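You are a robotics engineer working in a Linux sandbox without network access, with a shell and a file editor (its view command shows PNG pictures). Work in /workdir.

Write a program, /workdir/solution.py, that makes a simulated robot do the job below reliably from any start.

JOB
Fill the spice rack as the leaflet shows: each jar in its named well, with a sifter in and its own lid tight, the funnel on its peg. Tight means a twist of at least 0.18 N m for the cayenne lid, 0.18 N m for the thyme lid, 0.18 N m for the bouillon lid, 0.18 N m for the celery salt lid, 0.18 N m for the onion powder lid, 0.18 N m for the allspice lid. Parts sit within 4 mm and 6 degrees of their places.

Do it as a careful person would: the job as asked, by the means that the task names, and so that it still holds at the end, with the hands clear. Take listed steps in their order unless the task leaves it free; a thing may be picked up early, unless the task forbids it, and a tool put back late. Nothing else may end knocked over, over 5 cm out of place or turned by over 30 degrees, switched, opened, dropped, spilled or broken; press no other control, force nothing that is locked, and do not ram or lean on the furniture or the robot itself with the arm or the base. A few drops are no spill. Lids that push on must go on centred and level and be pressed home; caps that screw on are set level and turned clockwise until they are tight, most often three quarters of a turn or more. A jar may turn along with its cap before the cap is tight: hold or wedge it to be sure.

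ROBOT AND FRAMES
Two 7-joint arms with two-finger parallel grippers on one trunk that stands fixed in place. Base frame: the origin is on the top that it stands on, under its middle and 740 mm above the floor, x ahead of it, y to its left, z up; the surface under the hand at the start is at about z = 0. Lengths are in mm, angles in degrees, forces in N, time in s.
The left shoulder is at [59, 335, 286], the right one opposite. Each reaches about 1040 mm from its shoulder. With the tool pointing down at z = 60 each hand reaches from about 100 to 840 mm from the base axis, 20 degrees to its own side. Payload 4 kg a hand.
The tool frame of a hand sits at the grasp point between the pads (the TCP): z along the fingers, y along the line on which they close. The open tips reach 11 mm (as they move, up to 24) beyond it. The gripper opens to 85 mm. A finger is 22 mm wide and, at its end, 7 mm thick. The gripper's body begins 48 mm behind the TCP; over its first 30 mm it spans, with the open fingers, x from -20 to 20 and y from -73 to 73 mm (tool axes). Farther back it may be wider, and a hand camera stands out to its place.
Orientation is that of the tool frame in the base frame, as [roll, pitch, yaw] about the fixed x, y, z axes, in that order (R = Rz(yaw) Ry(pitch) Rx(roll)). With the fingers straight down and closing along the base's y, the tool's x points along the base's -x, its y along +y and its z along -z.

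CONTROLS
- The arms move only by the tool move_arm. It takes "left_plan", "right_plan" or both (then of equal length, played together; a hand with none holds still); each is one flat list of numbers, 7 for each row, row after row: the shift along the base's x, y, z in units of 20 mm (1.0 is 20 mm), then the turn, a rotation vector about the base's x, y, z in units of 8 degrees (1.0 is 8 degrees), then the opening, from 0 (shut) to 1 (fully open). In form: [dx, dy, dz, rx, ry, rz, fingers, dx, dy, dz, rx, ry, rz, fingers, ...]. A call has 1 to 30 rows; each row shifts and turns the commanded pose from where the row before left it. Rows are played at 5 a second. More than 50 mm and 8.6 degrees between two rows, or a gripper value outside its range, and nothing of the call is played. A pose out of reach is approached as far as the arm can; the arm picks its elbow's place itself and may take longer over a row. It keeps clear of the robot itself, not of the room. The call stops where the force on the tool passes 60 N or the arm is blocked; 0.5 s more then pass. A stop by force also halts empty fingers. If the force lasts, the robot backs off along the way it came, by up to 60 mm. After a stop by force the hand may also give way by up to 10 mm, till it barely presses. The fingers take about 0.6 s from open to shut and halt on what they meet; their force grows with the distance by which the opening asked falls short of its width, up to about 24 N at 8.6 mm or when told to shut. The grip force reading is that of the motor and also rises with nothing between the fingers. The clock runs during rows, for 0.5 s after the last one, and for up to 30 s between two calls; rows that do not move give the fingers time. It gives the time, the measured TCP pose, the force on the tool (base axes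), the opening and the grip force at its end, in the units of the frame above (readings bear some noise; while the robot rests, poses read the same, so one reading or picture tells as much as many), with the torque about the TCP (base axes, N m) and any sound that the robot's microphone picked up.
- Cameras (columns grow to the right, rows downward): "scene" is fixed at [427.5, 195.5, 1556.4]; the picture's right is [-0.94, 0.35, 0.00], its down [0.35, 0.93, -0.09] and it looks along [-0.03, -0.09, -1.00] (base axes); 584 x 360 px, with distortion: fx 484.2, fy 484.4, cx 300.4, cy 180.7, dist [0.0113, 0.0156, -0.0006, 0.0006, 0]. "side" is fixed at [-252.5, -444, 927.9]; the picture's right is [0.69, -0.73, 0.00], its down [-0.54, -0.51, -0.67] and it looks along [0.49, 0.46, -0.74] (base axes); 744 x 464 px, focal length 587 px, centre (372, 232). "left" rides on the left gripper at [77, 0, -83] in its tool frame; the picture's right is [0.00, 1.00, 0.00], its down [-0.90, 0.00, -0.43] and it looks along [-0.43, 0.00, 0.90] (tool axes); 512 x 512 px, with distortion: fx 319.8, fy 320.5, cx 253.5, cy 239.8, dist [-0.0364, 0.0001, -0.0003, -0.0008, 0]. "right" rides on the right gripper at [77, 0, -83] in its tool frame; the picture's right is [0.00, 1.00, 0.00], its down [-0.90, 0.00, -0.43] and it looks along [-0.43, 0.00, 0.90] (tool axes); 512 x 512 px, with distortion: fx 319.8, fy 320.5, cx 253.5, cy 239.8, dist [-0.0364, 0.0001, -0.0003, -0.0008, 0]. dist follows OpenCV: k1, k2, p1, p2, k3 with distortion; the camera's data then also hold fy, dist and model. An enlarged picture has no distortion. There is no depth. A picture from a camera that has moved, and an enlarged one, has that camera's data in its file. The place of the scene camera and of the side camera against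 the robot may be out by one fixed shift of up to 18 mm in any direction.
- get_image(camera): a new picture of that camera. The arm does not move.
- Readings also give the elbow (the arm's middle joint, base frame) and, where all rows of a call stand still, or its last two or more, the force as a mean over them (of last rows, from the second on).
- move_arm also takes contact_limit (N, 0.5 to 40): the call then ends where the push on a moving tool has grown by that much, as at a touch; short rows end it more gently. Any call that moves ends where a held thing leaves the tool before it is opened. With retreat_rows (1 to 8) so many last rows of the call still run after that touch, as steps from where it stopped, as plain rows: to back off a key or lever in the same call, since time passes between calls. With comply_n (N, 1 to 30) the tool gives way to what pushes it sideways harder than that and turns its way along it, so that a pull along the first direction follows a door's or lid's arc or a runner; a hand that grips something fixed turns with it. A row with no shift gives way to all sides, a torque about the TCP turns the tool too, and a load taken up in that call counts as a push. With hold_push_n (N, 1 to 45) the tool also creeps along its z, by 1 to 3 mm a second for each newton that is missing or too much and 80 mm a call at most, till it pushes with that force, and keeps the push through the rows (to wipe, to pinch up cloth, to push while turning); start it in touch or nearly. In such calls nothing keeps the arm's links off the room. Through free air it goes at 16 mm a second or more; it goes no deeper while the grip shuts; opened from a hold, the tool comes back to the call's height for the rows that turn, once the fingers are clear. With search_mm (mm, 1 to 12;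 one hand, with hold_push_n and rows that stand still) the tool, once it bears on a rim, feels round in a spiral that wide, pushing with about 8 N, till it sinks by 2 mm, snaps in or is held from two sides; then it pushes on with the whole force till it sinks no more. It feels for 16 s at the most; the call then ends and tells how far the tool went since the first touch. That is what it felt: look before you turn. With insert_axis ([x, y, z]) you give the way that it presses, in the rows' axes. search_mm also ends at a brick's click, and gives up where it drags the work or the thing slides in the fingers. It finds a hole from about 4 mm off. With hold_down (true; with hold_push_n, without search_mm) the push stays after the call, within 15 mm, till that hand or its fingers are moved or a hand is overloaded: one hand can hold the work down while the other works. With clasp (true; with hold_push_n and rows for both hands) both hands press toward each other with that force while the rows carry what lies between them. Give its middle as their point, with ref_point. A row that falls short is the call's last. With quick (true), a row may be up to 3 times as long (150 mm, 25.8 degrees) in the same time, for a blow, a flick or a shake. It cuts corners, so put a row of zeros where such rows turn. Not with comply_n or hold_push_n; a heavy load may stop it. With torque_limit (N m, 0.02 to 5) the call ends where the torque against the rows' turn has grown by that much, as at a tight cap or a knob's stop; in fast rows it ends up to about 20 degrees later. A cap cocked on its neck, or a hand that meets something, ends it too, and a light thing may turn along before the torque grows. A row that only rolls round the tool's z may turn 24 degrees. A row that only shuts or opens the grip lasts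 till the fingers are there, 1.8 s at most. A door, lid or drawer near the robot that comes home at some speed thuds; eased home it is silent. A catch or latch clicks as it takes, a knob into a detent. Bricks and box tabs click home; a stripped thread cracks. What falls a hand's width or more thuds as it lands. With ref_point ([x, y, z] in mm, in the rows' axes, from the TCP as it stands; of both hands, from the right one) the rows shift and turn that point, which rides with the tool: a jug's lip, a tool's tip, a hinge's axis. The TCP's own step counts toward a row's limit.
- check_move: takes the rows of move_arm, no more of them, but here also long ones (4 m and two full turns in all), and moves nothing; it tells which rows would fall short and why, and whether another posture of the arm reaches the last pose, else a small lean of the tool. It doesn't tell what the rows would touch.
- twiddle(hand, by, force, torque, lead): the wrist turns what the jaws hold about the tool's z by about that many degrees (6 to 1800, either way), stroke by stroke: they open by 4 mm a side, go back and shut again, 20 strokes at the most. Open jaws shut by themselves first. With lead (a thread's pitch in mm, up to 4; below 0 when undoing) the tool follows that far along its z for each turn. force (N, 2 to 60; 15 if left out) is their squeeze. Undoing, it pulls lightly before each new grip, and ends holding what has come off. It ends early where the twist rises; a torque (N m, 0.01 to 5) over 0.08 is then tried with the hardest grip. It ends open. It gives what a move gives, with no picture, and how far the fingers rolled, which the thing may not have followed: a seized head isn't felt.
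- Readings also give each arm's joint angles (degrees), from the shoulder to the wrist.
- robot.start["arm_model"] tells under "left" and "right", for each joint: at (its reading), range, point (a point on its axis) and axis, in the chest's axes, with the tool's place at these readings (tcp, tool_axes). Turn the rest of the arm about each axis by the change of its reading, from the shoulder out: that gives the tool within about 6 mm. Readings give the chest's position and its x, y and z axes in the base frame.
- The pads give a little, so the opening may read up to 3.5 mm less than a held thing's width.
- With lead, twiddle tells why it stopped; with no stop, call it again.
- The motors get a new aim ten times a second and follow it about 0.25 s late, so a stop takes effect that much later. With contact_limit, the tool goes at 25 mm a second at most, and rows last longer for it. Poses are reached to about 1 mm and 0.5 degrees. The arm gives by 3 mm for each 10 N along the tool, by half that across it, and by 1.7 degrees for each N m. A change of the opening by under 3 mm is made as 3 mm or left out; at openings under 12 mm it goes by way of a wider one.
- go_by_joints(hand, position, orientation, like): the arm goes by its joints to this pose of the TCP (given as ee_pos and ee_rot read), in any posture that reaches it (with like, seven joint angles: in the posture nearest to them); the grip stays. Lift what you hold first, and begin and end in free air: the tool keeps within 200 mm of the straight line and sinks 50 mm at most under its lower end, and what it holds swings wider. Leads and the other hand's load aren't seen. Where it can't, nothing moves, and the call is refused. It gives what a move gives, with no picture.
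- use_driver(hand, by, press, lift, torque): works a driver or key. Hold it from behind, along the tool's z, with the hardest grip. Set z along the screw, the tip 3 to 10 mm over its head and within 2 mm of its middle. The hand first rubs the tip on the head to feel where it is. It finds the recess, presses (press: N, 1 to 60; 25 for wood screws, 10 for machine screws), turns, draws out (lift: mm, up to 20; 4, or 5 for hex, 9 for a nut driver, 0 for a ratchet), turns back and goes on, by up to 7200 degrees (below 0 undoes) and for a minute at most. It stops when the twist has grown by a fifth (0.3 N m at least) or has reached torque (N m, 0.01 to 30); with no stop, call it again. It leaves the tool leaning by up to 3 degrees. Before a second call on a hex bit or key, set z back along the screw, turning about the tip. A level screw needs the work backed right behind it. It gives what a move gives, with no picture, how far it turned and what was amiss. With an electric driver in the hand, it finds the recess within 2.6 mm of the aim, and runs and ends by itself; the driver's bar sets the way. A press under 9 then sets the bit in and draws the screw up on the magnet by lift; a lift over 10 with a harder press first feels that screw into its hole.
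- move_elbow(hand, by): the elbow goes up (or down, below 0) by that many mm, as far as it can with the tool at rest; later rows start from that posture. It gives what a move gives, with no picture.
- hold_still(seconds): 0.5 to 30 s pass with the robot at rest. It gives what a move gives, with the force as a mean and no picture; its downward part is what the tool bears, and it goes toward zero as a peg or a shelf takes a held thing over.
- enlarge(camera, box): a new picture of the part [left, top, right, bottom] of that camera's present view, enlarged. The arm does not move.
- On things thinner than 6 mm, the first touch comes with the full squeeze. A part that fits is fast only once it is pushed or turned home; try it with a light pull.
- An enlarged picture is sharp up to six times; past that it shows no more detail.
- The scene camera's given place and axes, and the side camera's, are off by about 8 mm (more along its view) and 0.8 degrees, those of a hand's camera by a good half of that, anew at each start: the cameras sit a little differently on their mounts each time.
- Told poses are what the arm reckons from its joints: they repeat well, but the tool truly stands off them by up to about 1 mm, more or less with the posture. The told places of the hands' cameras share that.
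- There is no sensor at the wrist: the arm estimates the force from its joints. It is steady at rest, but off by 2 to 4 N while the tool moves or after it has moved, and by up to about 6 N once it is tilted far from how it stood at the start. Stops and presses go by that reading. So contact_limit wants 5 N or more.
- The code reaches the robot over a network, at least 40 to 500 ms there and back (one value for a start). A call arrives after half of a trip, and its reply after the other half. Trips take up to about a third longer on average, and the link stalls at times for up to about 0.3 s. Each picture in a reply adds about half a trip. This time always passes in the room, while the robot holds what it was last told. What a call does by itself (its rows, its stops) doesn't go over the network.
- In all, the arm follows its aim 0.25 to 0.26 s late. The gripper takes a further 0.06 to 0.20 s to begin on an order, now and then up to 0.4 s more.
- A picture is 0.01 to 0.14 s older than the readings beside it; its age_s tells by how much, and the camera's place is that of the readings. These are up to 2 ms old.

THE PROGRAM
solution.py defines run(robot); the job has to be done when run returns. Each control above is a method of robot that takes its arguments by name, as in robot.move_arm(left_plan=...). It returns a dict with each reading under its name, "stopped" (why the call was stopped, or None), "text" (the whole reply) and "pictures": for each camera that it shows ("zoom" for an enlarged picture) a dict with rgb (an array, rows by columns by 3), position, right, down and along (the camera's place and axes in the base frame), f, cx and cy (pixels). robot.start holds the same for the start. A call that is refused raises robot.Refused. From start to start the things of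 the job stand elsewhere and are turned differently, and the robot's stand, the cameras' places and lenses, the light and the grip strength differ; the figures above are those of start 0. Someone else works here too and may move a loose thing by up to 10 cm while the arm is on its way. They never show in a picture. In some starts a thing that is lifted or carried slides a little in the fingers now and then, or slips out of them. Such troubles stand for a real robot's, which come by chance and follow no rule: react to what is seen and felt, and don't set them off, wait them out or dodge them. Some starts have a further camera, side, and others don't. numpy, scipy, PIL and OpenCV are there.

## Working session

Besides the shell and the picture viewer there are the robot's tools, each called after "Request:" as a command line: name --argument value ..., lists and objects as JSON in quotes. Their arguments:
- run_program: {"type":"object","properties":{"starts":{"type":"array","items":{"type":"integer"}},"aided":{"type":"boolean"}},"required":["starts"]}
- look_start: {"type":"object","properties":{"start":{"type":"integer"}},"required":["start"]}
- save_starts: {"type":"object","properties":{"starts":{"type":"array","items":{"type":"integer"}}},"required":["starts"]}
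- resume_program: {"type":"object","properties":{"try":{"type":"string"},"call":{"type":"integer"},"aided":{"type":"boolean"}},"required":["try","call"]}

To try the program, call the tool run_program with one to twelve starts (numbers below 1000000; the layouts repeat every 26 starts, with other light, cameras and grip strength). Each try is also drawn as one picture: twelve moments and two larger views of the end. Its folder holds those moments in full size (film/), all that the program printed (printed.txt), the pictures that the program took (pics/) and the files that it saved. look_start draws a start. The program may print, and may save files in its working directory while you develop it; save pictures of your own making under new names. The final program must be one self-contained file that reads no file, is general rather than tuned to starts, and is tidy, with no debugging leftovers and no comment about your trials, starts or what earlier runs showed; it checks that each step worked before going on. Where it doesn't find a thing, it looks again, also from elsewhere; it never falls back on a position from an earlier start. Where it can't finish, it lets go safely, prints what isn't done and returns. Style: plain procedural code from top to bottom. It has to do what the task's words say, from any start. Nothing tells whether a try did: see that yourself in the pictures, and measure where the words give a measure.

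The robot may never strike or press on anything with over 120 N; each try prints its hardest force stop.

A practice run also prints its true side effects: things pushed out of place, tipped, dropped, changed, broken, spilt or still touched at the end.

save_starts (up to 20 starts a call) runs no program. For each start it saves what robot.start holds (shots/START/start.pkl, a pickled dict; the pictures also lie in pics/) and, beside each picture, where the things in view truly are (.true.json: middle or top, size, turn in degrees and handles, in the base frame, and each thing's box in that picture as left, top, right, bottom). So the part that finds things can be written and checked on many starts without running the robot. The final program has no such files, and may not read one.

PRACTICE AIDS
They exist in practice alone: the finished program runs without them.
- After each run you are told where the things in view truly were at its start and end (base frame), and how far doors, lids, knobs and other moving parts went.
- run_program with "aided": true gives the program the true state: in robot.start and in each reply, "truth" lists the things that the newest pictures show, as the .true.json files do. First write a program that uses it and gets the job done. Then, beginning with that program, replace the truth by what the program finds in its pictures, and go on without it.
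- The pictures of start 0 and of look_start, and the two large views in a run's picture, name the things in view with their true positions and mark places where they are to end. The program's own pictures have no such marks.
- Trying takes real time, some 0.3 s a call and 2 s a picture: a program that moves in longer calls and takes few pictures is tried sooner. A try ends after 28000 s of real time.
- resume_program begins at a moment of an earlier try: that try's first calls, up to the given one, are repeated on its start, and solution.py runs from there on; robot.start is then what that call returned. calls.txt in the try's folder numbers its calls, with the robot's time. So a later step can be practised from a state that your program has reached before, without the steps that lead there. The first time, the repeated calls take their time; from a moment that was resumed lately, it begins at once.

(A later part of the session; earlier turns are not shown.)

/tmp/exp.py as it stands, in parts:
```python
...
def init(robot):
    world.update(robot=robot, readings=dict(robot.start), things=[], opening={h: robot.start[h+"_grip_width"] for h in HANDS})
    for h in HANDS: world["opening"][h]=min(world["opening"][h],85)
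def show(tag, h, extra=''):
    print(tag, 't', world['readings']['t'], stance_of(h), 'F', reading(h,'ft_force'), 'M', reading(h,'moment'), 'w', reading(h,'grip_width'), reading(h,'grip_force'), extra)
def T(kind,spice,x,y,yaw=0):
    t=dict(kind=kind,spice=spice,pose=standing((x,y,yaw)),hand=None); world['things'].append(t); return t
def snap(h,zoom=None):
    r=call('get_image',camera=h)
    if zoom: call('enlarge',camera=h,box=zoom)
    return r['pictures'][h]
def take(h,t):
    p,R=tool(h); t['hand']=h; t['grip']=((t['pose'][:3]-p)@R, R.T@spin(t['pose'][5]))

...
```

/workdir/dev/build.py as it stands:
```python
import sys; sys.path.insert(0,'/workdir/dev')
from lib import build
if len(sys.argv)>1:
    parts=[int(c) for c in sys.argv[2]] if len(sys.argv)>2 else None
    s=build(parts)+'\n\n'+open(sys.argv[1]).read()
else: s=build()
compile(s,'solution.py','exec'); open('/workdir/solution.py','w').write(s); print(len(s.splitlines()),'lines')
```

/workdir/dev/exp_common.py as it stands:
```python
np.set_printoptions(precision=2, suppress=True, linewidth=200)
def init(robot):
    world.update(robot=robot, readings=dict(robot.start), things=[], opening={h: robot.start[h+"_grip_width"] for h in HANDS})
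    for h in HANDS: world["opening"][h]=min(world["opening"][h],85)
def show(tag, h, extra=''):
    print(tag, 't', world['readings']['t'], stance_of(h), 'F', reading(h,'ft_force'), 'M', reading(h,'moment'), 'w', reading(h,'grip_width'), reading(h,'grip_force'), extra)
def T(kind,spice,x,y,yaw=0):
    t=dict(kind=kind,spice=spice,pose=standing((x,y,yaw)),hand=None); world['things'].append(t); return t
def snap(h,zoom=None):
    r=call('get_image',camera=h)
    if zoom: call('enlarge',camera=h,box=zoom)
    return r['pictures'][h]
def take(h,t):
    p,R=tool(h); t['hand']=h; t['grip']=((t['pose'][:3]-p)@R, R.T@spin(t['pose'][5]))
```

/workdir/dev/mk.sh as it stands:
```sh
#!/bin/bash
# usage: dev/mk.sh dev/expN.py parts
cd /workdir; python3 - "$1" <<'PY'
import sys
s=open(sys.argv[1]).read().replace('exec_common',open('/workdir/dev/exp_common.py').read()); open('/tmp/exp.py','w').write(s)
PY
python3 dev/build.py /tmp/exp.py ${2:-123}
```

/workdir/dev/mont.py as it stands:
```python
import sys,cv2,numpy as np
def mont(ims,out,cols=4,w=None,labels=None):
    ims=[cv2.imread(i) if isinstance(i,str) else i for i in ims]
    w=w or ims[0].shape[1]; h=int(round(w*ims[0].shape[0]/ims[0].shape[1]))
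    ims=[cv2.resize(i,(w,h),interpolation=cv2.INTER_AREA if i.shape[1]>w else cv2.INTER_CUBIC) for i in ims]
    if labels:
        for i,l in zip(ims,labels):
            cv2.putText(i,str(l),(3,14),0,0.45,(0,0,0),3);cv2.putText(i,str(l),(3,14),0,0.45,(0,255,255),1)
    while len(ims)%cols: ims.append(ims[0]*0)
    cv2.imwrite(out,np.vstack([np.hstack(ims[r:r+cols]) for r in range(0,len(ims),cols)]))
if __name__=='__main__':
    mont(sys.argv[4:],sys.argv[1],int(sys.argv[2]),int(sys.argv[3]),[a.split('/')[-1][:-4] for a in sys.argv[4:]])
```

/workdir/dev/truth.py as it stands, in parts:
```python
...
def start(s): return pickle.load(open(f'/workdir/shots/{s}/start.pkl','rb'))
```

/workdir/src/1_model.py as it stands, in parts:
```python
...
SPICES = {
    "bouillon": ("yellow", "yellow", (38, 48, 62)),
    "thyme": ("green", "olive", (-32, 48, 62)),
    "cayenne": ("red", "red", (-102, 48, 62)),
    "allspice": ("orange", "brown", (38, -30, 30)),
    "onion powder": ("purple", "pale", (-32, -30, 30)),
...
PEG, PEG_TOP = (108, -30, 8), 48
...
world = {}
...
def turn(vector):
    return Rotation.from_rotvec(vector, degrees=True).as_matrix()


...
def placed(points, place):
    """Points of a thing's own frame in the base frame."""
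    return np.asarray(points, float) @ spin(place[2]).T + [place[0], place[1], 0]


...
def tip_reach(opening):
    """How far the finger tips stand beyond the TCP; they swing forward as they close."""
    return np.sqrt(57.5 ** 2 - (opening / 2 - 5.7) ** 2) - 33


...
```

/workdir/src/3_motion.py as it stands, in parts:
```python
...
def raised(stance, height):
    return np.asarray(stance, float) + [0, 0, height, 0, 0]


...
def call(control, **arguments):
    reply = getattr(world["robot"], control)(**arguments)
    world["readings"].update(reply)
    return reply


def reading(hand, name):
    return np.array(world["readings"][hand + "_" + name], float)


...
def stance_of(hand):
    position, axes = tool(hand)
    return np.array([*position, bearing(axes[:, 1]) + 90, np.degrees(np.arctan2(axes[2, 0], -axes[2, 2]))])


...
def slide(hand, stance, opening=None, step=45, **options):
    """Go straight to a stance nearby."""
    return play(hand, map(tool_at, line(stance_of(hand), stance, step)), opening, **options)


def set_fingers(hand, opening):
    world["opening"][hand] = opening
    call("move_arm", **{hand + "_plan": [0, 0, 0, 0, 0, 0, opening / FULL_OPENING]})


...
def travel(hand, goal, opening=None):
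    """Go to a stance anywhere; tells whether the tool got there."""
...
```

Request:
resume_program --try "012_start25" --call 42

```text
start 25: the program ran to its end; ended at 112 s after 30 calls; force stops 0; side effects: sr lid cayenne is still touched; picture: runs/013_start25/film.png
truly, at the start (base frame, mm): spice rack middle [369.0, -55.0, 31.0], turned -84.0 degrees; cayenne jar middle [457.0, 142.0, 41.0], turned 116.0 degrees; jar sifter middle [456.0, 353.0, 8.0], turned -169.0 degrees; thyme jar middle [340.0, 407.0, 41.0], turned -83.0 degrees; jar sifter middle [385.0, 152.0, 8.0], turned 12.0 degrees; bouillon jar middle [155.0, 360.0, 41.0], turned -8.0 degrees; jar sifter middle [350.0, 218.0, 8.0], turned -132.0 degrees; celery salt jar middle [430.0, 232.0, 41.0], turned 132.0 degrees; jar sifter middle [520.0, -456.0, 8.0], turned 2.0 degrees; onion powder jar middle [231.0, 312.0, 41.0], turned -138.0 degrees; jar sifter middle [189.0, -67.0, 8.0], turned 84.0 degrees; allspice jar middle [170.0, 184.0, 41.0], turned 10.0 degrees; jar sifter middle [112.0, -91.0, 8.0], turned 109.0 degrees; spice funnel middle [208.0, 83.0, 25.0], turned -162.0 degrees; cayenne lid middle [594.0, -420.0, 11.0], turned 109.0 degrees; thyme lid middle [174.0, -223.0, 11.0], turned -70.0 degrees
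truly, at the end (base frame, mm): spice rack middle [369.0, -55.0, 31.0], turned -84.0 degrees; cayenne jar middle [407.0, 51.0, 85.0], turned 6.0 degrees; jar sifter middle [456.0, 353.0, 8.0], turned -169.0 degrees; thyme jar middle [340.0, 407.0, 41.0], turned -83.0 degrees; jar sifter middle [385.0, 152.0, 8.0], turned 12.0 degrees; bouillon jar middle [155.0, 360.0, 41.0], turned -8.0 degrees; jar sifter middle [350.0, 218.0, 8.0], turned -132.0 degrees; celery salt jar middle [430.0, 232.0, 41.0], turned 132.0 degrees; jar sifter middle [406.0, 51.0, 126.0], turned 5.0 degrees; onion powder jar middle [231.0, 312.0, 41.0], turned -138.0 degrees; jar sifter middle [189.0, -67.0, 8.0], turned 84.0 degrees; allspice jar middle [170.0, 184.0, 41.0], turned 10.0 degrees; jar sifter middle [112.0, -91.0, 8.0], turned 109.0 degrees; spice funnel middle [208.0, 83.0, 25.0], turned -162.0 degrees; cayenne lid middle [405.0, 51.0, 144.0], turned 25.0 degrees; thyme lid middle [174.0, -223.0, 11.0], turned -70.0 degrees
.1 ] w 36.7 38.7 None
push20 t 74.0 [406.7  52.4 149.8   6.    0.3] F [-2.7 -4.1 20.1] M [0.08 0.07 0.12] w 36.7 39.0 None
push30 t 76.0 [407.2  52.5 149.5   5.9   0.4] F [-5.8 -7.  30. ] M [-0.09  0.05  0.06] w 36.7 39.3 None
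t: 76.0
left_ee_pos: [140.3, 619.6, 400.4]
left_ee_rot: [179.8, 0.0, 75.4]
left_ft_force: [3.3, 1.2, 0.0]
left_mean force: [3.24, 1.18, -0.02]
left_moment: [-0.44, 0.44, -0.07]
left_grip_width: 85.1
left_grip_force: 0.0
left_joint angles: [-37.6, -3.4, 35.0, 92.1, 1.8, 90.6, -2.9]
left_elbow: [39.0, 321.9, 705.9]
right_ee_pos: [407.2, 52.5, 149.5]
right_ee_rot: [-179.8, -0.4, 5.9]
right_ft_force: [-5.8, -7.0, 30.0]
right_mean force: [-5.21, -6.73, 28.79]
right_moment: [-0.09, 0.05, 0.06]
right_grip_width: 36.7
right_grip_force: 39.3
right_joint angles: [52.8, 36.1, 8.4, 86.2, -5.7, 57.7, -37.1]
right_elbow: [215.0, -135.1, 624.9]
right joints allow a turn about the tool's z of: [180.0, -260.0]
chest position: [-0.0, 0.3, 285.9]
chest axes: [[1.0, 0.0, 0.0004], [0.0, 1.0, 0.0001], [-0.0004, -0.0001, 1.0]]
hardest press of base, trunk or arm so far: 43 N
stops so far: 1
open t 77.7 [407.2  52.5 149.4   5.9   0.4] F [-0.5 -0.3 -1. ] M [ 0.07 -0.08  0.02] w 48.1 0.0 
stopped in row 1 (right hand): the force on the tool changed by as much as was asked; the commanded pose now lies on the row's line, as far along as the tool got
touch t 82.7 [406.7  51.2 157.8   5.9  -0.2] F [ 0.5 -2.7  0.8] M [ 0.44  0.12 -0.08] w 0.0 29.9 
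push10 t 84.7 [406.6  51.8 157.4   5.9   0.1] F [-0.2 -4.5  9.9] M [ 0.41  0.15 -0.07] w 0.0 28.8 None
push25 t 86.8 [406.8  52.2 157.3   5.9   0.2] F [-3.1 -7.2 24.9] M [ 0.33  0.32 -0.05] w 0.0 28.7 None
push45 t 88.8 [407.2  52.4 157.    6.    0.2] F [ -7.6 -12.5  44. ] M [ 0.19  0.45 -0.02] w 0.0 28.8 None
True
None
down t 98.9 [ 593.5 -419.7   29.9   90.2    0. ] F [-1.1  0.  -0.3] M [ 0.04 -0.21  0.07] w 57.6 0.0 
grip t 101.1 [ 593.6 -419.7   30.5   90.2    0. ] F [-0.4  1.   0. ] M [-0.1  -0.11  0.03] w 44.8 39.0 
lift t 103.5 [ 594.2 -420.2  120.6   89.8    0. ] F [ 1.8 -0.7 -0.7] M [ 0.25  0.21 -0.11] w 44.8 38.8 
True
over t 108.0 [405.8  51.2 171.8   6.3  -0.1] F [-0.1 -1.2  1.6] M [ 0.36 -0.11 -0.05] w 44.8 38.6 [ 58.5  35.1  18.2  84.7 -12.   62.1 -31.6]
stopped in row 4 (right hand): the force on the tool changed by as much as was asked; the commanded pose now lies on the row's line, as far along as the tool got
in t 110.7 [406.6  50.2 163.    5.9   0.1] F [ 1.1 -1.4 -2.2] M [0.35 0.14 0.  ] w 44.8 38.8
```

```bash
cd /workdir; head -3 runs/013_start25/printed.txt; cat runs/013_start25/calls.txt | tail -6 | tr '\n' ';'; python3 dev/mont.py v/a.png 3 450 $(ls runs/013_start25/pics/0*_zoom.png)
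```

```text
push5 t 69.9 [406.2  52.  150.    5.9   0.1] F [-0.9 -0.4  5. ] M [ 0.11 -0.01  0.08] w 36.7 38.8 None
push10 t 71.9 [406.4  52.3 149.9   6.    0.1] F [-1.8 -1.4  9.9] M [0.12 0.03 0.1 ] w 36.7 38.7 None
push20 t 74.0 [406.7  52.4 149.8   6.    0.3] F [-2.7 -4.1 20.1] M [0.08 0.07 0.12] w 36.7 39.0 None
67 108.0 s move_arm;68 108.3 s get_image;69 108.8 s enlarge;70 110.7 s move_arm;71 111.0 s get_image;72 111.5 s enlarge;
```

View /workdir/v/a.png

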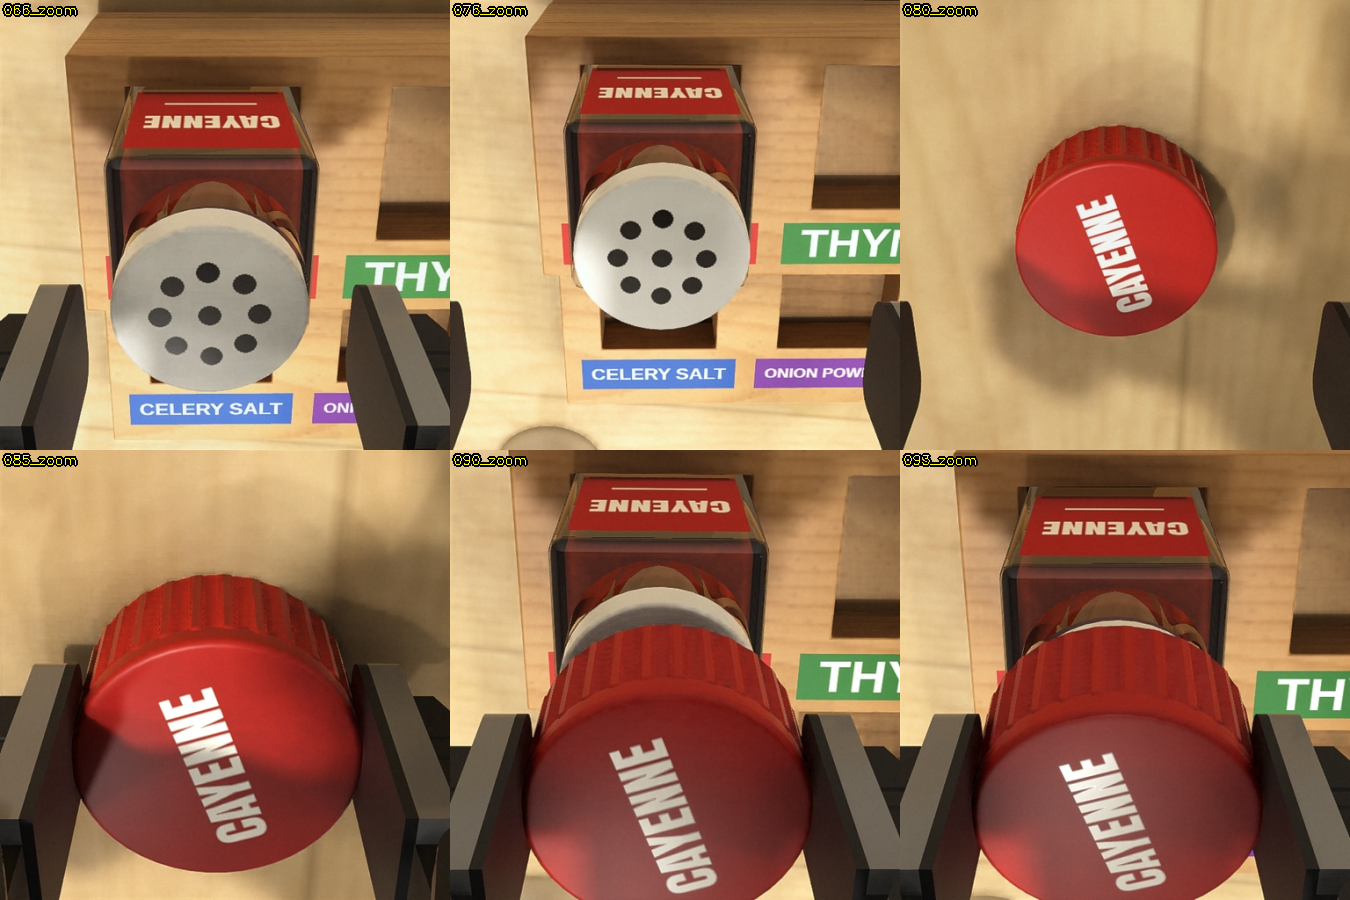

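```bash
cd /workdir; cat > dev/exp4.py <<'EOF'
exec_common
def brief(r): return ' | '.join(l for l in r['text'].splitlines() if not l.startswith(('left','right_','chest','t:')))
def run(robot):
    init(robot); world['opening']['right']=0
    h='right'
    r=call('move_arm',right_plan=[0,0,0,0,0,0,0]*3,hold_push_n=8,search_mm=4); show('search',h,brief(r)); print(list(r)[-8:])
    snap(h,[166,170,346,350])
    for i in range(3):
        r=call('move_arm',right_plan=[0,0,0,0,0,-1.5,0]*5,hold_push_n=6); show('turn',h,brief(r))
    snap(h,[166,170,346,350])
EOF
dev/mk.sh dev/exp4.py;python3 dev/mock.py 25 | tail -1
```

```text
785 lines
['right_grip_width', 'right_grip_force', 'right_joint angles', 'right_elbow', 'chest position', 'chest axes', 'arm_model', 'pictures']Traceback (most recent call last):
  File "/workdir/dev/mock.py", line 33, in <module>
    import runpy,sys,time;t=time.time();m=Mock(int(sys.argv[1]));runpy.run_path('/workdir/solution.py')['run'](m);print(m.calls,'calls',time.time()-t)
                                                                 ~~~~~~~~~~~~~~~~~~~~~~~~~~~~~~~~~~~~~~~~~~~~~^^^
  File "/workdir/solution.py", line 784, in run
    r=call('move_arm',right_plan=[0,0,0,0,0,-1.5,0]*5,hold_push_n=6); show('turn',h,brief(r))
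  File "/workdir/solution.py", line 654, in call
    reply = getattr(world["robot"], control)(**arguments)
  File "/workdir/dev/mock.py", line 23, in move_arm
    assert np.linalg.norm(r[:3])<=2.5 and np.linalg.norm(r[3:6])*8<=8.6 and 0<=r[6]<=1,r
           ^^^^^^^^^^^^^^^^^^^^^^^^^^^^^^^^^^^^^^^^^^^^^^^^^^^^^^^^^^^^^^^^^^^^^^^^^^^
AssertionError: [ 0.   0.   0.   0.   0.  -1.5  0. ]
```

Request:
resume_program --try "013_start25" --call 70

```text
start 25: the program ran to its end; ended at 138 s after 8 calls; force stops 0; side effects: sr lid cayenne is still touched; picture: runs/014_start25/film.png
truly, at the start (base frame, mm): spice rack middle [369.0, -55.0, 31.0], turned -84.0 degrees; cayenne jar middle [457.0, 142.0, 41.0], turned 116.0 degrees; jar sifter middle [456.0, 353.0, 8.0], turned -169.0 degrees; thyme jar middle [340.0, 407.0, 41.0], turned -83.0 degrees; jar sifter middle [385.0, 152.0, 8.0], turned 12.0 degrees; bouillon jar middle [155.0, 360.0, 41.0], turned -8.0 degrees; jar sifter middle [350.0, 218.0, 8.0], turned -132.0 degrees; celery salt jar middle [430.0, 232.0, 41.0], turned 132.0 degrees; jar sifter middle [520.0, -456.0, 8.0], turned 2.0 degrees; onion powder jar middle [231.0, 312.0, 41.0], turned -138.0 degrees; jar sifter middle [189.0, -67.0, 8.0], turned 84.0 degrees; allspice jar middle [170.0, 184.0, 41.0], turned 10.0 degrees; jar sifter middle [112.0, -91.0, 8.0], turned 109.0 degrees; spice funnel middle [208.0, 83.0, 25.0], turned -162.0 degrees; cayenne lid middle [594.0, -420.0, 11.0], turned 109.0 degrees; thyme lid middle [174.0, -223.0, 11.0], turned -70.0 degrees
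truly, at the end (base frame, mm): spice rack middle [369.0, -55.0, 31.0], turned -84.0 degrees; cayenne jar middle [409.0, 52.0, 86.0], turned 6.0 degrees; jar sifter middle [456.0, 353.0, 8.0], turned -169.0 degrees; thyme jar middle [340.0, 407.0, 41.0], turned -83.0 degrees; jar sifter middle [385.0, 152.0, 8.0], turned 12.0 degrees; bouillon jar middle [155.0, 360.0, 41.0], turned -8.0 degrees; jar sifter middle [350.0, 218.0, 8.0], turned -132.0 degrees; celery salt jar middle [430.0, 232.0, 41.0], turned 132.0 degrees; onion powder jar middle [231.0, 312.0, 41.0], turned -138.0 degrees; jar sifter middle [189.0, -67.0, 8.0], turned 84.0 degrees; allspice jar middle [170.0, 184.0, 41.0], turned 10.0 degrees; jar sifter middle [112.0, -91.0, 8.0], turned 109.0 degrees; spice funnel middle [208.0, 83.0, 25.0], turned -162.0 degrees; cayenne lid middle [411.0, 53.0, 130.0], turned -158.0 degrees; thyme lid middle [174.0, -223.0, 11.0], turned -70.0 degrees; bouillon lid middle [531.0, -333.0, 11.0], turned 13.0 degrees
search t 128.7 [408.9  53.9 150.1   6.1  -0.4] F [-3.  -4.6  8.2] M [-0.02  0.25 -0.14] w 44.8 38.3 right joints allow a turn about the tool's z of: [180.0, -260.0] | the right tool went since the first touch: [1.5, 2.8, -1.9] | hardest press of base, trunk or arm so far: 43 N | stops so far: 1
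['right_elbow', "right joints allow a turn about the tool's z of", 'the right tool went since the first touch', 'chest position', 'chest axes', 'hardest press of base, trunk or arm so far', 'stops so far', 'pictures']
turn t 132.3 [410.3  53.  149.6 -53.9   0.1] F [-3.9 -4.3  8.6] M [-0.25  0.04 -0.02] w 44.8 38.4 right joints allow a turn about the tool's z of: [120.0, -320.0] | hardest press of base, trunk or arm so far: 43 N | stops so far: 1
turn t 134.7 [410.3  53.5 149.3 245.9  -0.1] F [-2.9 -5.2  8. ] M [0.18 0.   0.09] w 44.8 38.7 right joints allow a turn about the tool's z of: [60.0, -360.0] | hardest press of base, trunk or arm so far: 43 N | stops so far: 1
turn t 137.1 [410.8  52.9 148.1 186.2   0.1] F [-2.2 -5.   4.9] M [-0.11  0.05 -0.12] w 44.8 38.1 right joints allow a turn about the tool's z of: [0.0, -360.0] | hardest press of base, trunk or arm so far: 43 N | stops so far: 1
```

```bash
cd /workdir; sed -i 's/assert np.linalg.norm(r\[:3\])<=2.5 and np.linalg.norm(r\[3:6\])\*8<=8.6/assert np.linalg.norm(r[:3])<=2.5 and np.linalg.norm(r[3:6])*8<=(8.6 if np.hypot(*r[3:5])>1e-3 else 24)/' dev/mock.py; cat > dev/exp4.py <<'EOF'
exec_common
def brief(r): return ' | '.join(l for l in r['text'].splitlines() if not l.startswith(('left','right_','chest','t:')))
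def run(robot):
    init(robot); world['opening']['right']=0
    h='right'
    c=np.array([407.6,51.2])
    for d in [(0,0),(1,0),(2,0),(3,0),(-1,0),(-2,0),(0,1),(0,2),(0,3),(0,-1),(0,-2),(0,0)]:
        slide(h,[*(c+d),172,6,0]); slide(h,[*(c+d),167,6,0]); a=stance_of(h)
        slide(h,[*(c+d),140,6,0],contact_limit=5,step=3)
        print(d,a[:2],stance_of(h)[:3],reading(h,'ft_force'))
EOF
dev/mk.sh dev/exp4.py;python3 dev/mock.py 25 | tail -1
```

```text
785 lines
36 calls 0.17912745475769043
```

Request:
resume_program --try "013_start25" --call 67

```text
start 25: the program ran to its end; ended at 155 s after 36 calls; force stops 0; side effects: sr lid cayenne is still touched; picture: runs/015_start25/film.png
truly, at the start (base frame, mm): spice rack middle [369.0, -55.0, 31.0], turned -84.0 degrees; cayenne jar middle [457.0, 142.0, 41.0], turned 116.0 degrees; jar sifter middle [456.0, 353.0, 8.0], turned -169.0 degrees; thyme jar middle [340.0, 407.0, 41.0], turned -83.0 degrees; jar sifter middle [385.0, 152.0, 8.0], turned 12.0 degrees; bouillon jar middle [155.0, 360.0, 41.0], turned -8.0 degrees; jar sifter middle [350.0, 218.0, 8.0], turned -132.0 degrees; celery salt jar middle [430.0, 232.0, 41.0], turned 132.0 degrees; jar sifter middle [520.0, -456.0, 8.0], turned 2.0 degrees; onion powder jar middle [231.0, 312.0, 41.0], turned -138.0 degrees; jar sifter middle [189.0, -67.0, 8.0], turned 84.0 degrees; allspice jar middle [170.0, 184.0, 41.0], turned 10.0 degrees; jar sifter middle [112.0, -91.0, 8.0], turned 109.0 degrees; spice funnel middle [208.0, 83.0, 25.0], turned -162.0 degrees; cayenne lid middle [594.0, -420.0, 11.0], turned 109.0 degrees; thyme lid middle [174.0, -223.0, 11.0], turned -70.0 degrees
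truly, at the end (base frame, mm): spice rack middle [369.0, -55.0, 31.0], turned -84.0 degrees; cayenne jar middle [402.0, 50.0, 103.0], turned 11.0 degrees; jar sifter middle [456.0, 353.0, 8.0], turned -169.0 degrees; thyme jar middle [340.0, 407.0, 41.0], turned -83.0 degrees; jar sifter middle [385.0, 152.0, 8.0], turned 12.0 degrees; bouillon jar middle [155.0, 360.0, 41.0], turned -8.0 degrees; jar sifter middle [350.0, 218.0, 8.0], turned -132.0 degrees; celery salt jar middle [430.0, 232.0, 41.0], turned 132.0 degrees; onion powder jar middle [231.0, 312.0, 41.0], turned -138.0 degrees; jar sifter middle [189.0, -67.0, 8.0], turned 84.0 degrees; allspice jar middle [170.0, 184.0, 41.0], turned 10.0 degrees; jar sifter middle [112.0, -91.0, 8.0], turned 109.0 degrees; spice funnel middle [208.0, 83.0, 25.0], turned -162.0 degrees; cayenne lid middle [406.0, 51.0, 149.0], turned 25.0 degrees; thyme lid middle [174.0, -223.0, 11.0], turned -70.0 degrees; bouillon lid middle [531.0, -333.0, 11.0], turned 13.0 degrees
(0, 0) [407.7  51.9] [407.6  51.4 155.4] [ 0.6 -0.5 -0.2]
(1, 0) [408.   51.6] [408.9  51.8 150.7] [ 1.4 -2.7  2. ]
(2, 0) [409.8  51.4] [409.5  51.3 150.8] [ 0.2 -0.6 -2. ]
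(3, 0) [410.4  51. ] [409.9  51.3 151.2] [ 1.5  0.5 -2.6]
(-1, 0) [407.6  51.1] [407.8  51.  167.9] [ 2.2  0.1 -1.2]
(-2, 0) [405.2  51.2] [404.9  51.3 167.7] [ 1.8  0.5 -3.4]
(0, 1) [407.4  52.7] [407.4  52.5 167.8] [ 0.3 -2.7 -0.3]
(0, 2) [407.4  52.3] [407.8  52.3 167.5] [ 0.4 -1.3 -1.4]
(0, 3) [407.5  54.5] [407.6  54.2 169.7] [-0.5 -0.9 -0.4]
(0, -1) [408.2  51. ] [407.4  50.6 167.2] [ 0.3 -0.3 -2.2]
(0, -2) [408.4  49.4] [407.8  50.2 166.9] [ 0.1 -0.1 -0.5]
(0, 0) [407.7  50.8] [407.5  51.1 168.5] [ 0.8 -0.7 -0.9]
```

```bash
cd /workdir
cat > dev/exp4.py <<'EOF'
exec_common
def brief(r): return ' | '.join(l for l in r['text'].splitlines() if not l.startswith(('left','right_','chest','t:')))
def run(robot):
    init(robot); world['opening']['right']=0
    h='right'
    show('start',h,reading(h,'joint angles'))
    for i in range(3):
        r=call('twiddle',hand=h,by=720,force=20,torque=0.3,lead=3); show('tw',h,brief(r)); print(list(r)[-9:])
        snap(h,[166,170,346,350])
EOF
dev/mk.sh dev/exp4.py;python3 dev/mock.py 25 | tail -1
```

```text
784 lines
9 calls 0.14795875549316406
```

Request:
resume_program --try "015_start25" --call 73

```text
start 25: the program ran to its end; ended at 189 s after 9 calls; force stops 0; side effects: none; picture: runs/016_start25/film.png
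truly, at the start (base frame, mm): spice rack middle [369.0, -55.0, 31.0], turned -84.0 degrees; cayenne jar middle [457.0, 142.0, 41.0], turned 116.0 degrees; jar sifter middle [456.0, 353.0, 8.0], turned -169.0 degrees; thyme jar middle [340.0, 407.0, 41.0], turned -83.0 degrees; jar sifter middle [385.0, 152.0, 8.0], turned 12.0 degrees; bouillon jar middle [155.0, 360.0, 41.0], turned -8.0 degrees; jar sifter middle [350.0, 218.0, 8.0], turned -132.0 degrees; celery salt jar middle [430.0, 232.0, 41.0], turned 132.0 degrees; jar sifter middle [520.0, -456.0, 8.0], turned 2.0 degrees; onion powder jar middle [231.0, 312.0, 41.0], turned -138.0 degrees; jar sifter middle [189.0, -67.0, 8.0], turned 84.0 degrees; allspice jar middle [170.0, 184.0, 41.0], turned 10.0 degrees; jar sifter middle [112.0, -91.0, 8.0], turned 109.0 degrees; spice funnel middle [208.0, 83.0, 25.0], turned -162.0 degrees; cayenne lid middle [594.0, -420.0, 11.0], turned 109.0 degrees; thyme lid middle [174.0, -223.0, 11.0], turned -70.0 degrees
truly, at the end (base frame, mm): spice rack middle [369.0, -55.0, 31.0], turned -84.0 degrees; cayenne jar middle [407.0, 51.0, 85.0], turned 8.0 degrees; jar sifter middle [456.0, 353.0, 8.0], turned -169.0 degrees; thyme jar middle [340.0, 407.0, 41.0], turned -83.0 degrees; jar sifter middle [385.0, 152.0, 8.0], turned 12.0 degrees; bouillon jar middle [155.0, 360.0, 41.0], turned -8.0 degrees; jar sifter middle [350.0, 218.0, 8.0], turned -132.0 degrees; celery salt jar middle [430.0, 232.0, 41.0], turned 132.0 degrees; jar sifter middle [407.0, 51.0, 125.0], turned 10.0 degrees; onion powder jar middle [231.0, 312.0, 41.0], turned -138.0 degrees; jar sifter middle [189.0, -67.0, 8.0], turned 84.0 degrees; allspice jar middle [170.0, 184.0, 41.0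], turned 10.0 degrees; jar sifter middle [112.0, -91.0, 8.0], turned 109.0 degrees; spice funnel middle [208.0, 83.0, 25.0], turned -162.0 degrees; cayenne lid middle [407.0, 51.0, 126.0], turned -79.0 degrees; thyme lid middle [174.0, -223.0, 11.0], turned -70.0 degrees
start t 117.4 [408.7  52.1 150.9   5.9  -0.1] F [ 1.4 -2.7  2. ] M [0.56 0.09 0.06] w 44.8 38.9 [ 57.9  36.8  17.5  85.7 -12.2  59.4 -31.5]
tw t 160.8 [407.7  51.4 146.8 -40.8   0.3] F [ 0.1 -0.1  1.1] M [ 0.1   0.02 -0.11] w 66.4 0.0 hardest press of base, trunk or arm so far: 43 N | stops so far: 1 | fingers rolled: 456.0 | strokes: 5 | stopped: the twist at the wrist rose to the torque asked for
['right_joint angles', 'right_elbow', 'chest position', 'chest axes', 'hardest press of base, trunk or arm so far', 'stops so far', 'fingers rolled', 'strokes', 'pictures']
tw t 174.1 [407.8  50.9 146.7 -50.    0.3] F [ 0.4  1.  -0.2] M [ 0.03  0.13 -0.09] w 65.5 0.1 hardest press of base, trunk or arm so far: 43 N | stops so far: 1 | fingers rolled: 2.0 | strokes: 2 | stopped: the twist at the wrist rose to the torque asked for
['right_joint angles', 'right_elbow', 'chest position', 'chest axes', 'hardest press of base, trunk or arm so far', 'stops so far', 'fingers rolled', 'strokes', 'pictures']
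tw t 187.4 [407.9  50.9 146.8 -57.5   0.2] F [ 0.2 -0.7  0.1] M [0.2  0.02 0.01] w 66.1 0.0 hardest press of base, trunk or arm so far: 43 N | stops so far: 1 | fingers rolled: 2.0 | strokes: 2 | stopped: the twist at the wrist rose to the torque asked for
['right_joint angles', 'right_elbow', 'chest position', 'chest axes', 'hardest press of base, trunk or arm so far', 'stops so far', 'fingers rolled', 'strokes', 'pictures']
```

```bash
cd /workdir
cat > dev/exp5.py <<'EOF'
exec_common
def brief(r): return ' | '.join(l for l in r['text'].splitlines() if not l.startswith(('left','right_','chest','t:')))
def run(robot):
    init(robot)
    print(robot.start['stopped'])
    world['rack']=np.array([369,-55,-84.]); world['leaflet']=np.array([530,-55,-90.])
    h='right'
    slide(h,raised(stance_of(h),50)); snap(h,[156,130,356,330])
    well=placed(SPICES['cayenne'][2],world['rack'])
    cay=T('jar','cayenne',*well[:2],6); cay['pose'][2]=54
    for x,y,a in ((340,407,-83),(155,360,-8),(430,232,132),(231,312,-138),(170,184,10)): T('jar','x',x,y,a)
    f=T('funnel',None,208,83)
    peg=placed(PEG,world['rack'])
    print(travel(h,[peg[0]-25,peg[1],75,186,-35],opening=85)); snap(h,[166,130,346,310])
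    print(travel(h,[peg[0],peg[1],95,-84,0])); snap(h,[166,130,346,310])
    print(travel(h,[235,83,80,0,-35])); snap(h,[156,130,356,330])
    print(travel(h,[208,83,95,0,0])); snap(h,[156,130,356,330])
    z=36+tip_reach(10)
    print(slide(h,[208,83,z,0,0],opening=40,contact_limit=6)); show('down',h)
    set_fingers(h,0); show('grip',h); take(h,f)
    snap(h,[156,150,356,350])
    slide(h,[208,83,150,0,0]); show('lift',h)
    print(travel(h,[*peg[:2],z+60,-84,0])); show('over',h,reading(h,'joint angles'))
    snap(h,[156,130,356,330])
    print(slide(h,[*peg[:2],z,-84,0],contact_limit=5,step=5)); show('in',h)
    snap(h,[156,130,356,330])
    set_fingers(h,40); slide(h,raised(stance_of(h),40),opening=70); snap(h,[156,130,356,330])
EOF
dev/mk.sh dev/exp5.py;python3 dev/mock.py 25 | tail -1
```

```text
802 lines
32 calls 0.5915486812591553
```

Request:
resume_program --try "016_start25" --call 74

```text
start 25: the program ran to its end; ended at 209 s after 31 calls; force stops 0; side effects: none; picture: runs/017_start25/film.png
truly, at the start (base frame, mm): spice rack middle [369.0, -55.0, 31.0], turned -84.0 degrees; cayenne jar middle [457.0, 142.0, 41.0], turned 116.0 degrees; jar sifter middle [456.0, 353.0, 8.0], turned -169.0 degrees; thyme jar middle [340.0, 407.0, 41.0], turned -83.0 degrees; jar sifter middle [385.0, 152.0, 8.0], turned 12.0 degrees; bouillon jar middle [155.0, 360.0, 41.0], turned -8.0 degrees; jar sifter middle [350.0, 218.0, 8.0], turned -132.0 degrees; celery salt jar middle [430.0, 232.0, 41.0], turned 132.0 degrees; jar sifter middle [520.0, -456.0, 8.0], turned 2.0 degrees; onion powder jar middle [231.0, 312.0, 41.0], turned -138.0 degrees; jar sifter middle [189.0, -67.0, 8.0], turned 84.0 degrees; allspice jar middle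 [170.0, 184.0, 41.0], turned 10.0 degrees; jar sifter middle [112.0, -91.0, 8.0], turned 109.0 degrees; spice funnel middle [208.0, 83.0, 25.0], turned -162.0 degrees; cayenne lid middle [594.0, -420.0, 11.0], turned 109.0 degrees; thyme lid middle [174.0, -223.0, 11.0], turned -70.0 degrees
truly, at the end (base frame, mm): spice rack middle [369.0, -55.0, 31.0], turned -84.0 degrees; cayenne jar middle [407.0, 51.0, 85.0], turned 8.0 degrees; jar sifter middle [456.0, 353.0, 8.0], turned -169.0 degrees; thyme jar middle [340.0, 407.0, 41.0], turned -83.0 degrees; jar sifter middle [385.0, 152.0, 8.0], turned 12.0 degrees; bouillon jar middle [155.0, 360.0, 41.0], turned -8.0 degrees; jar sifter middle [350.0, 218.0, 8.0], turned -132.0 degrees; celery salt jar middle [430.0, 232.0, 41.0], turned 132.0 degrees; onion powder jar middle [231.0, 312.0, 41.0], turned -138.0 degrees; jar sifter middle [189.0, -67.0, 8.0], turned 84.0 degrees; allspice jar middle [170.0, 184.0, 41.0], turned 10.0 degrees; jar sifter middle [112.0, -91.0, 8.0], turned 109.0 degrees; spice funnel middle [351.0, -166.0, 37.0], turned 114.0 degrees; cayenne lid middle [407.0, 51.0, 126.0], turned -75.0 degrees; thyme lid middle [174.0, -223.0, 11.0], turned -70.0 degrees; bouillon lid middle [531.0, -333.0, 11.0], turned 13.0 degrees
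the twist at the wrist rose to the torque asked for
False
True
False
True
None
down t 192.3 [208.6  82.6  60.8  -0.3  -0.1] F [-1.2  0.6  0.4] M [ 0.   -0.07  0.11] w 40.3 0.0 
grip t 193.8 [208.6  82.5  60.8  -0.3  -0.1] F [-1.3  0.4  0.6] M [ 0.02 -0.12  0.08] w 12.8 39.0 
lift t 196.2 [208.1  82.8 150.2   0.2   0.4] F [ 0.8 -1.5 -1.5] M [ 0.33  0.22 -0.14] w 12.8 39.0 
True
over t 199.8 [ 350.  -165.3  120.   -83.9    0. ] F [ 2.1 -1.4  1.8] M [ 0.26  0.27 -0.02] w 12.8 38.5 [  10.    22.5  -24.8  122.2   14.9   38.2 -128.9]
stopped in row 12 (right hand): the force on the tool changed by as much as was asked; the commanded pose now lies on the row's line, as far along as the tool got
in t 204.1 [ 351.5 -166.    72.6  -83.9    0.1] F [1.4 0.4 1.6] M [-0.04  0.14  0.07] w 12.8 38.9
```

```bash
cd /workdir; python3 dev/mont.py v/a.png 3 420 $(ls runs/017_start25/pics/*_zoom.png | sed -n '1p;3p;5,9p') $(ls runs/017_start25/pics/*_right.png | tail -3 | sed -n '1p;3p')
```

```text
(no output)
```

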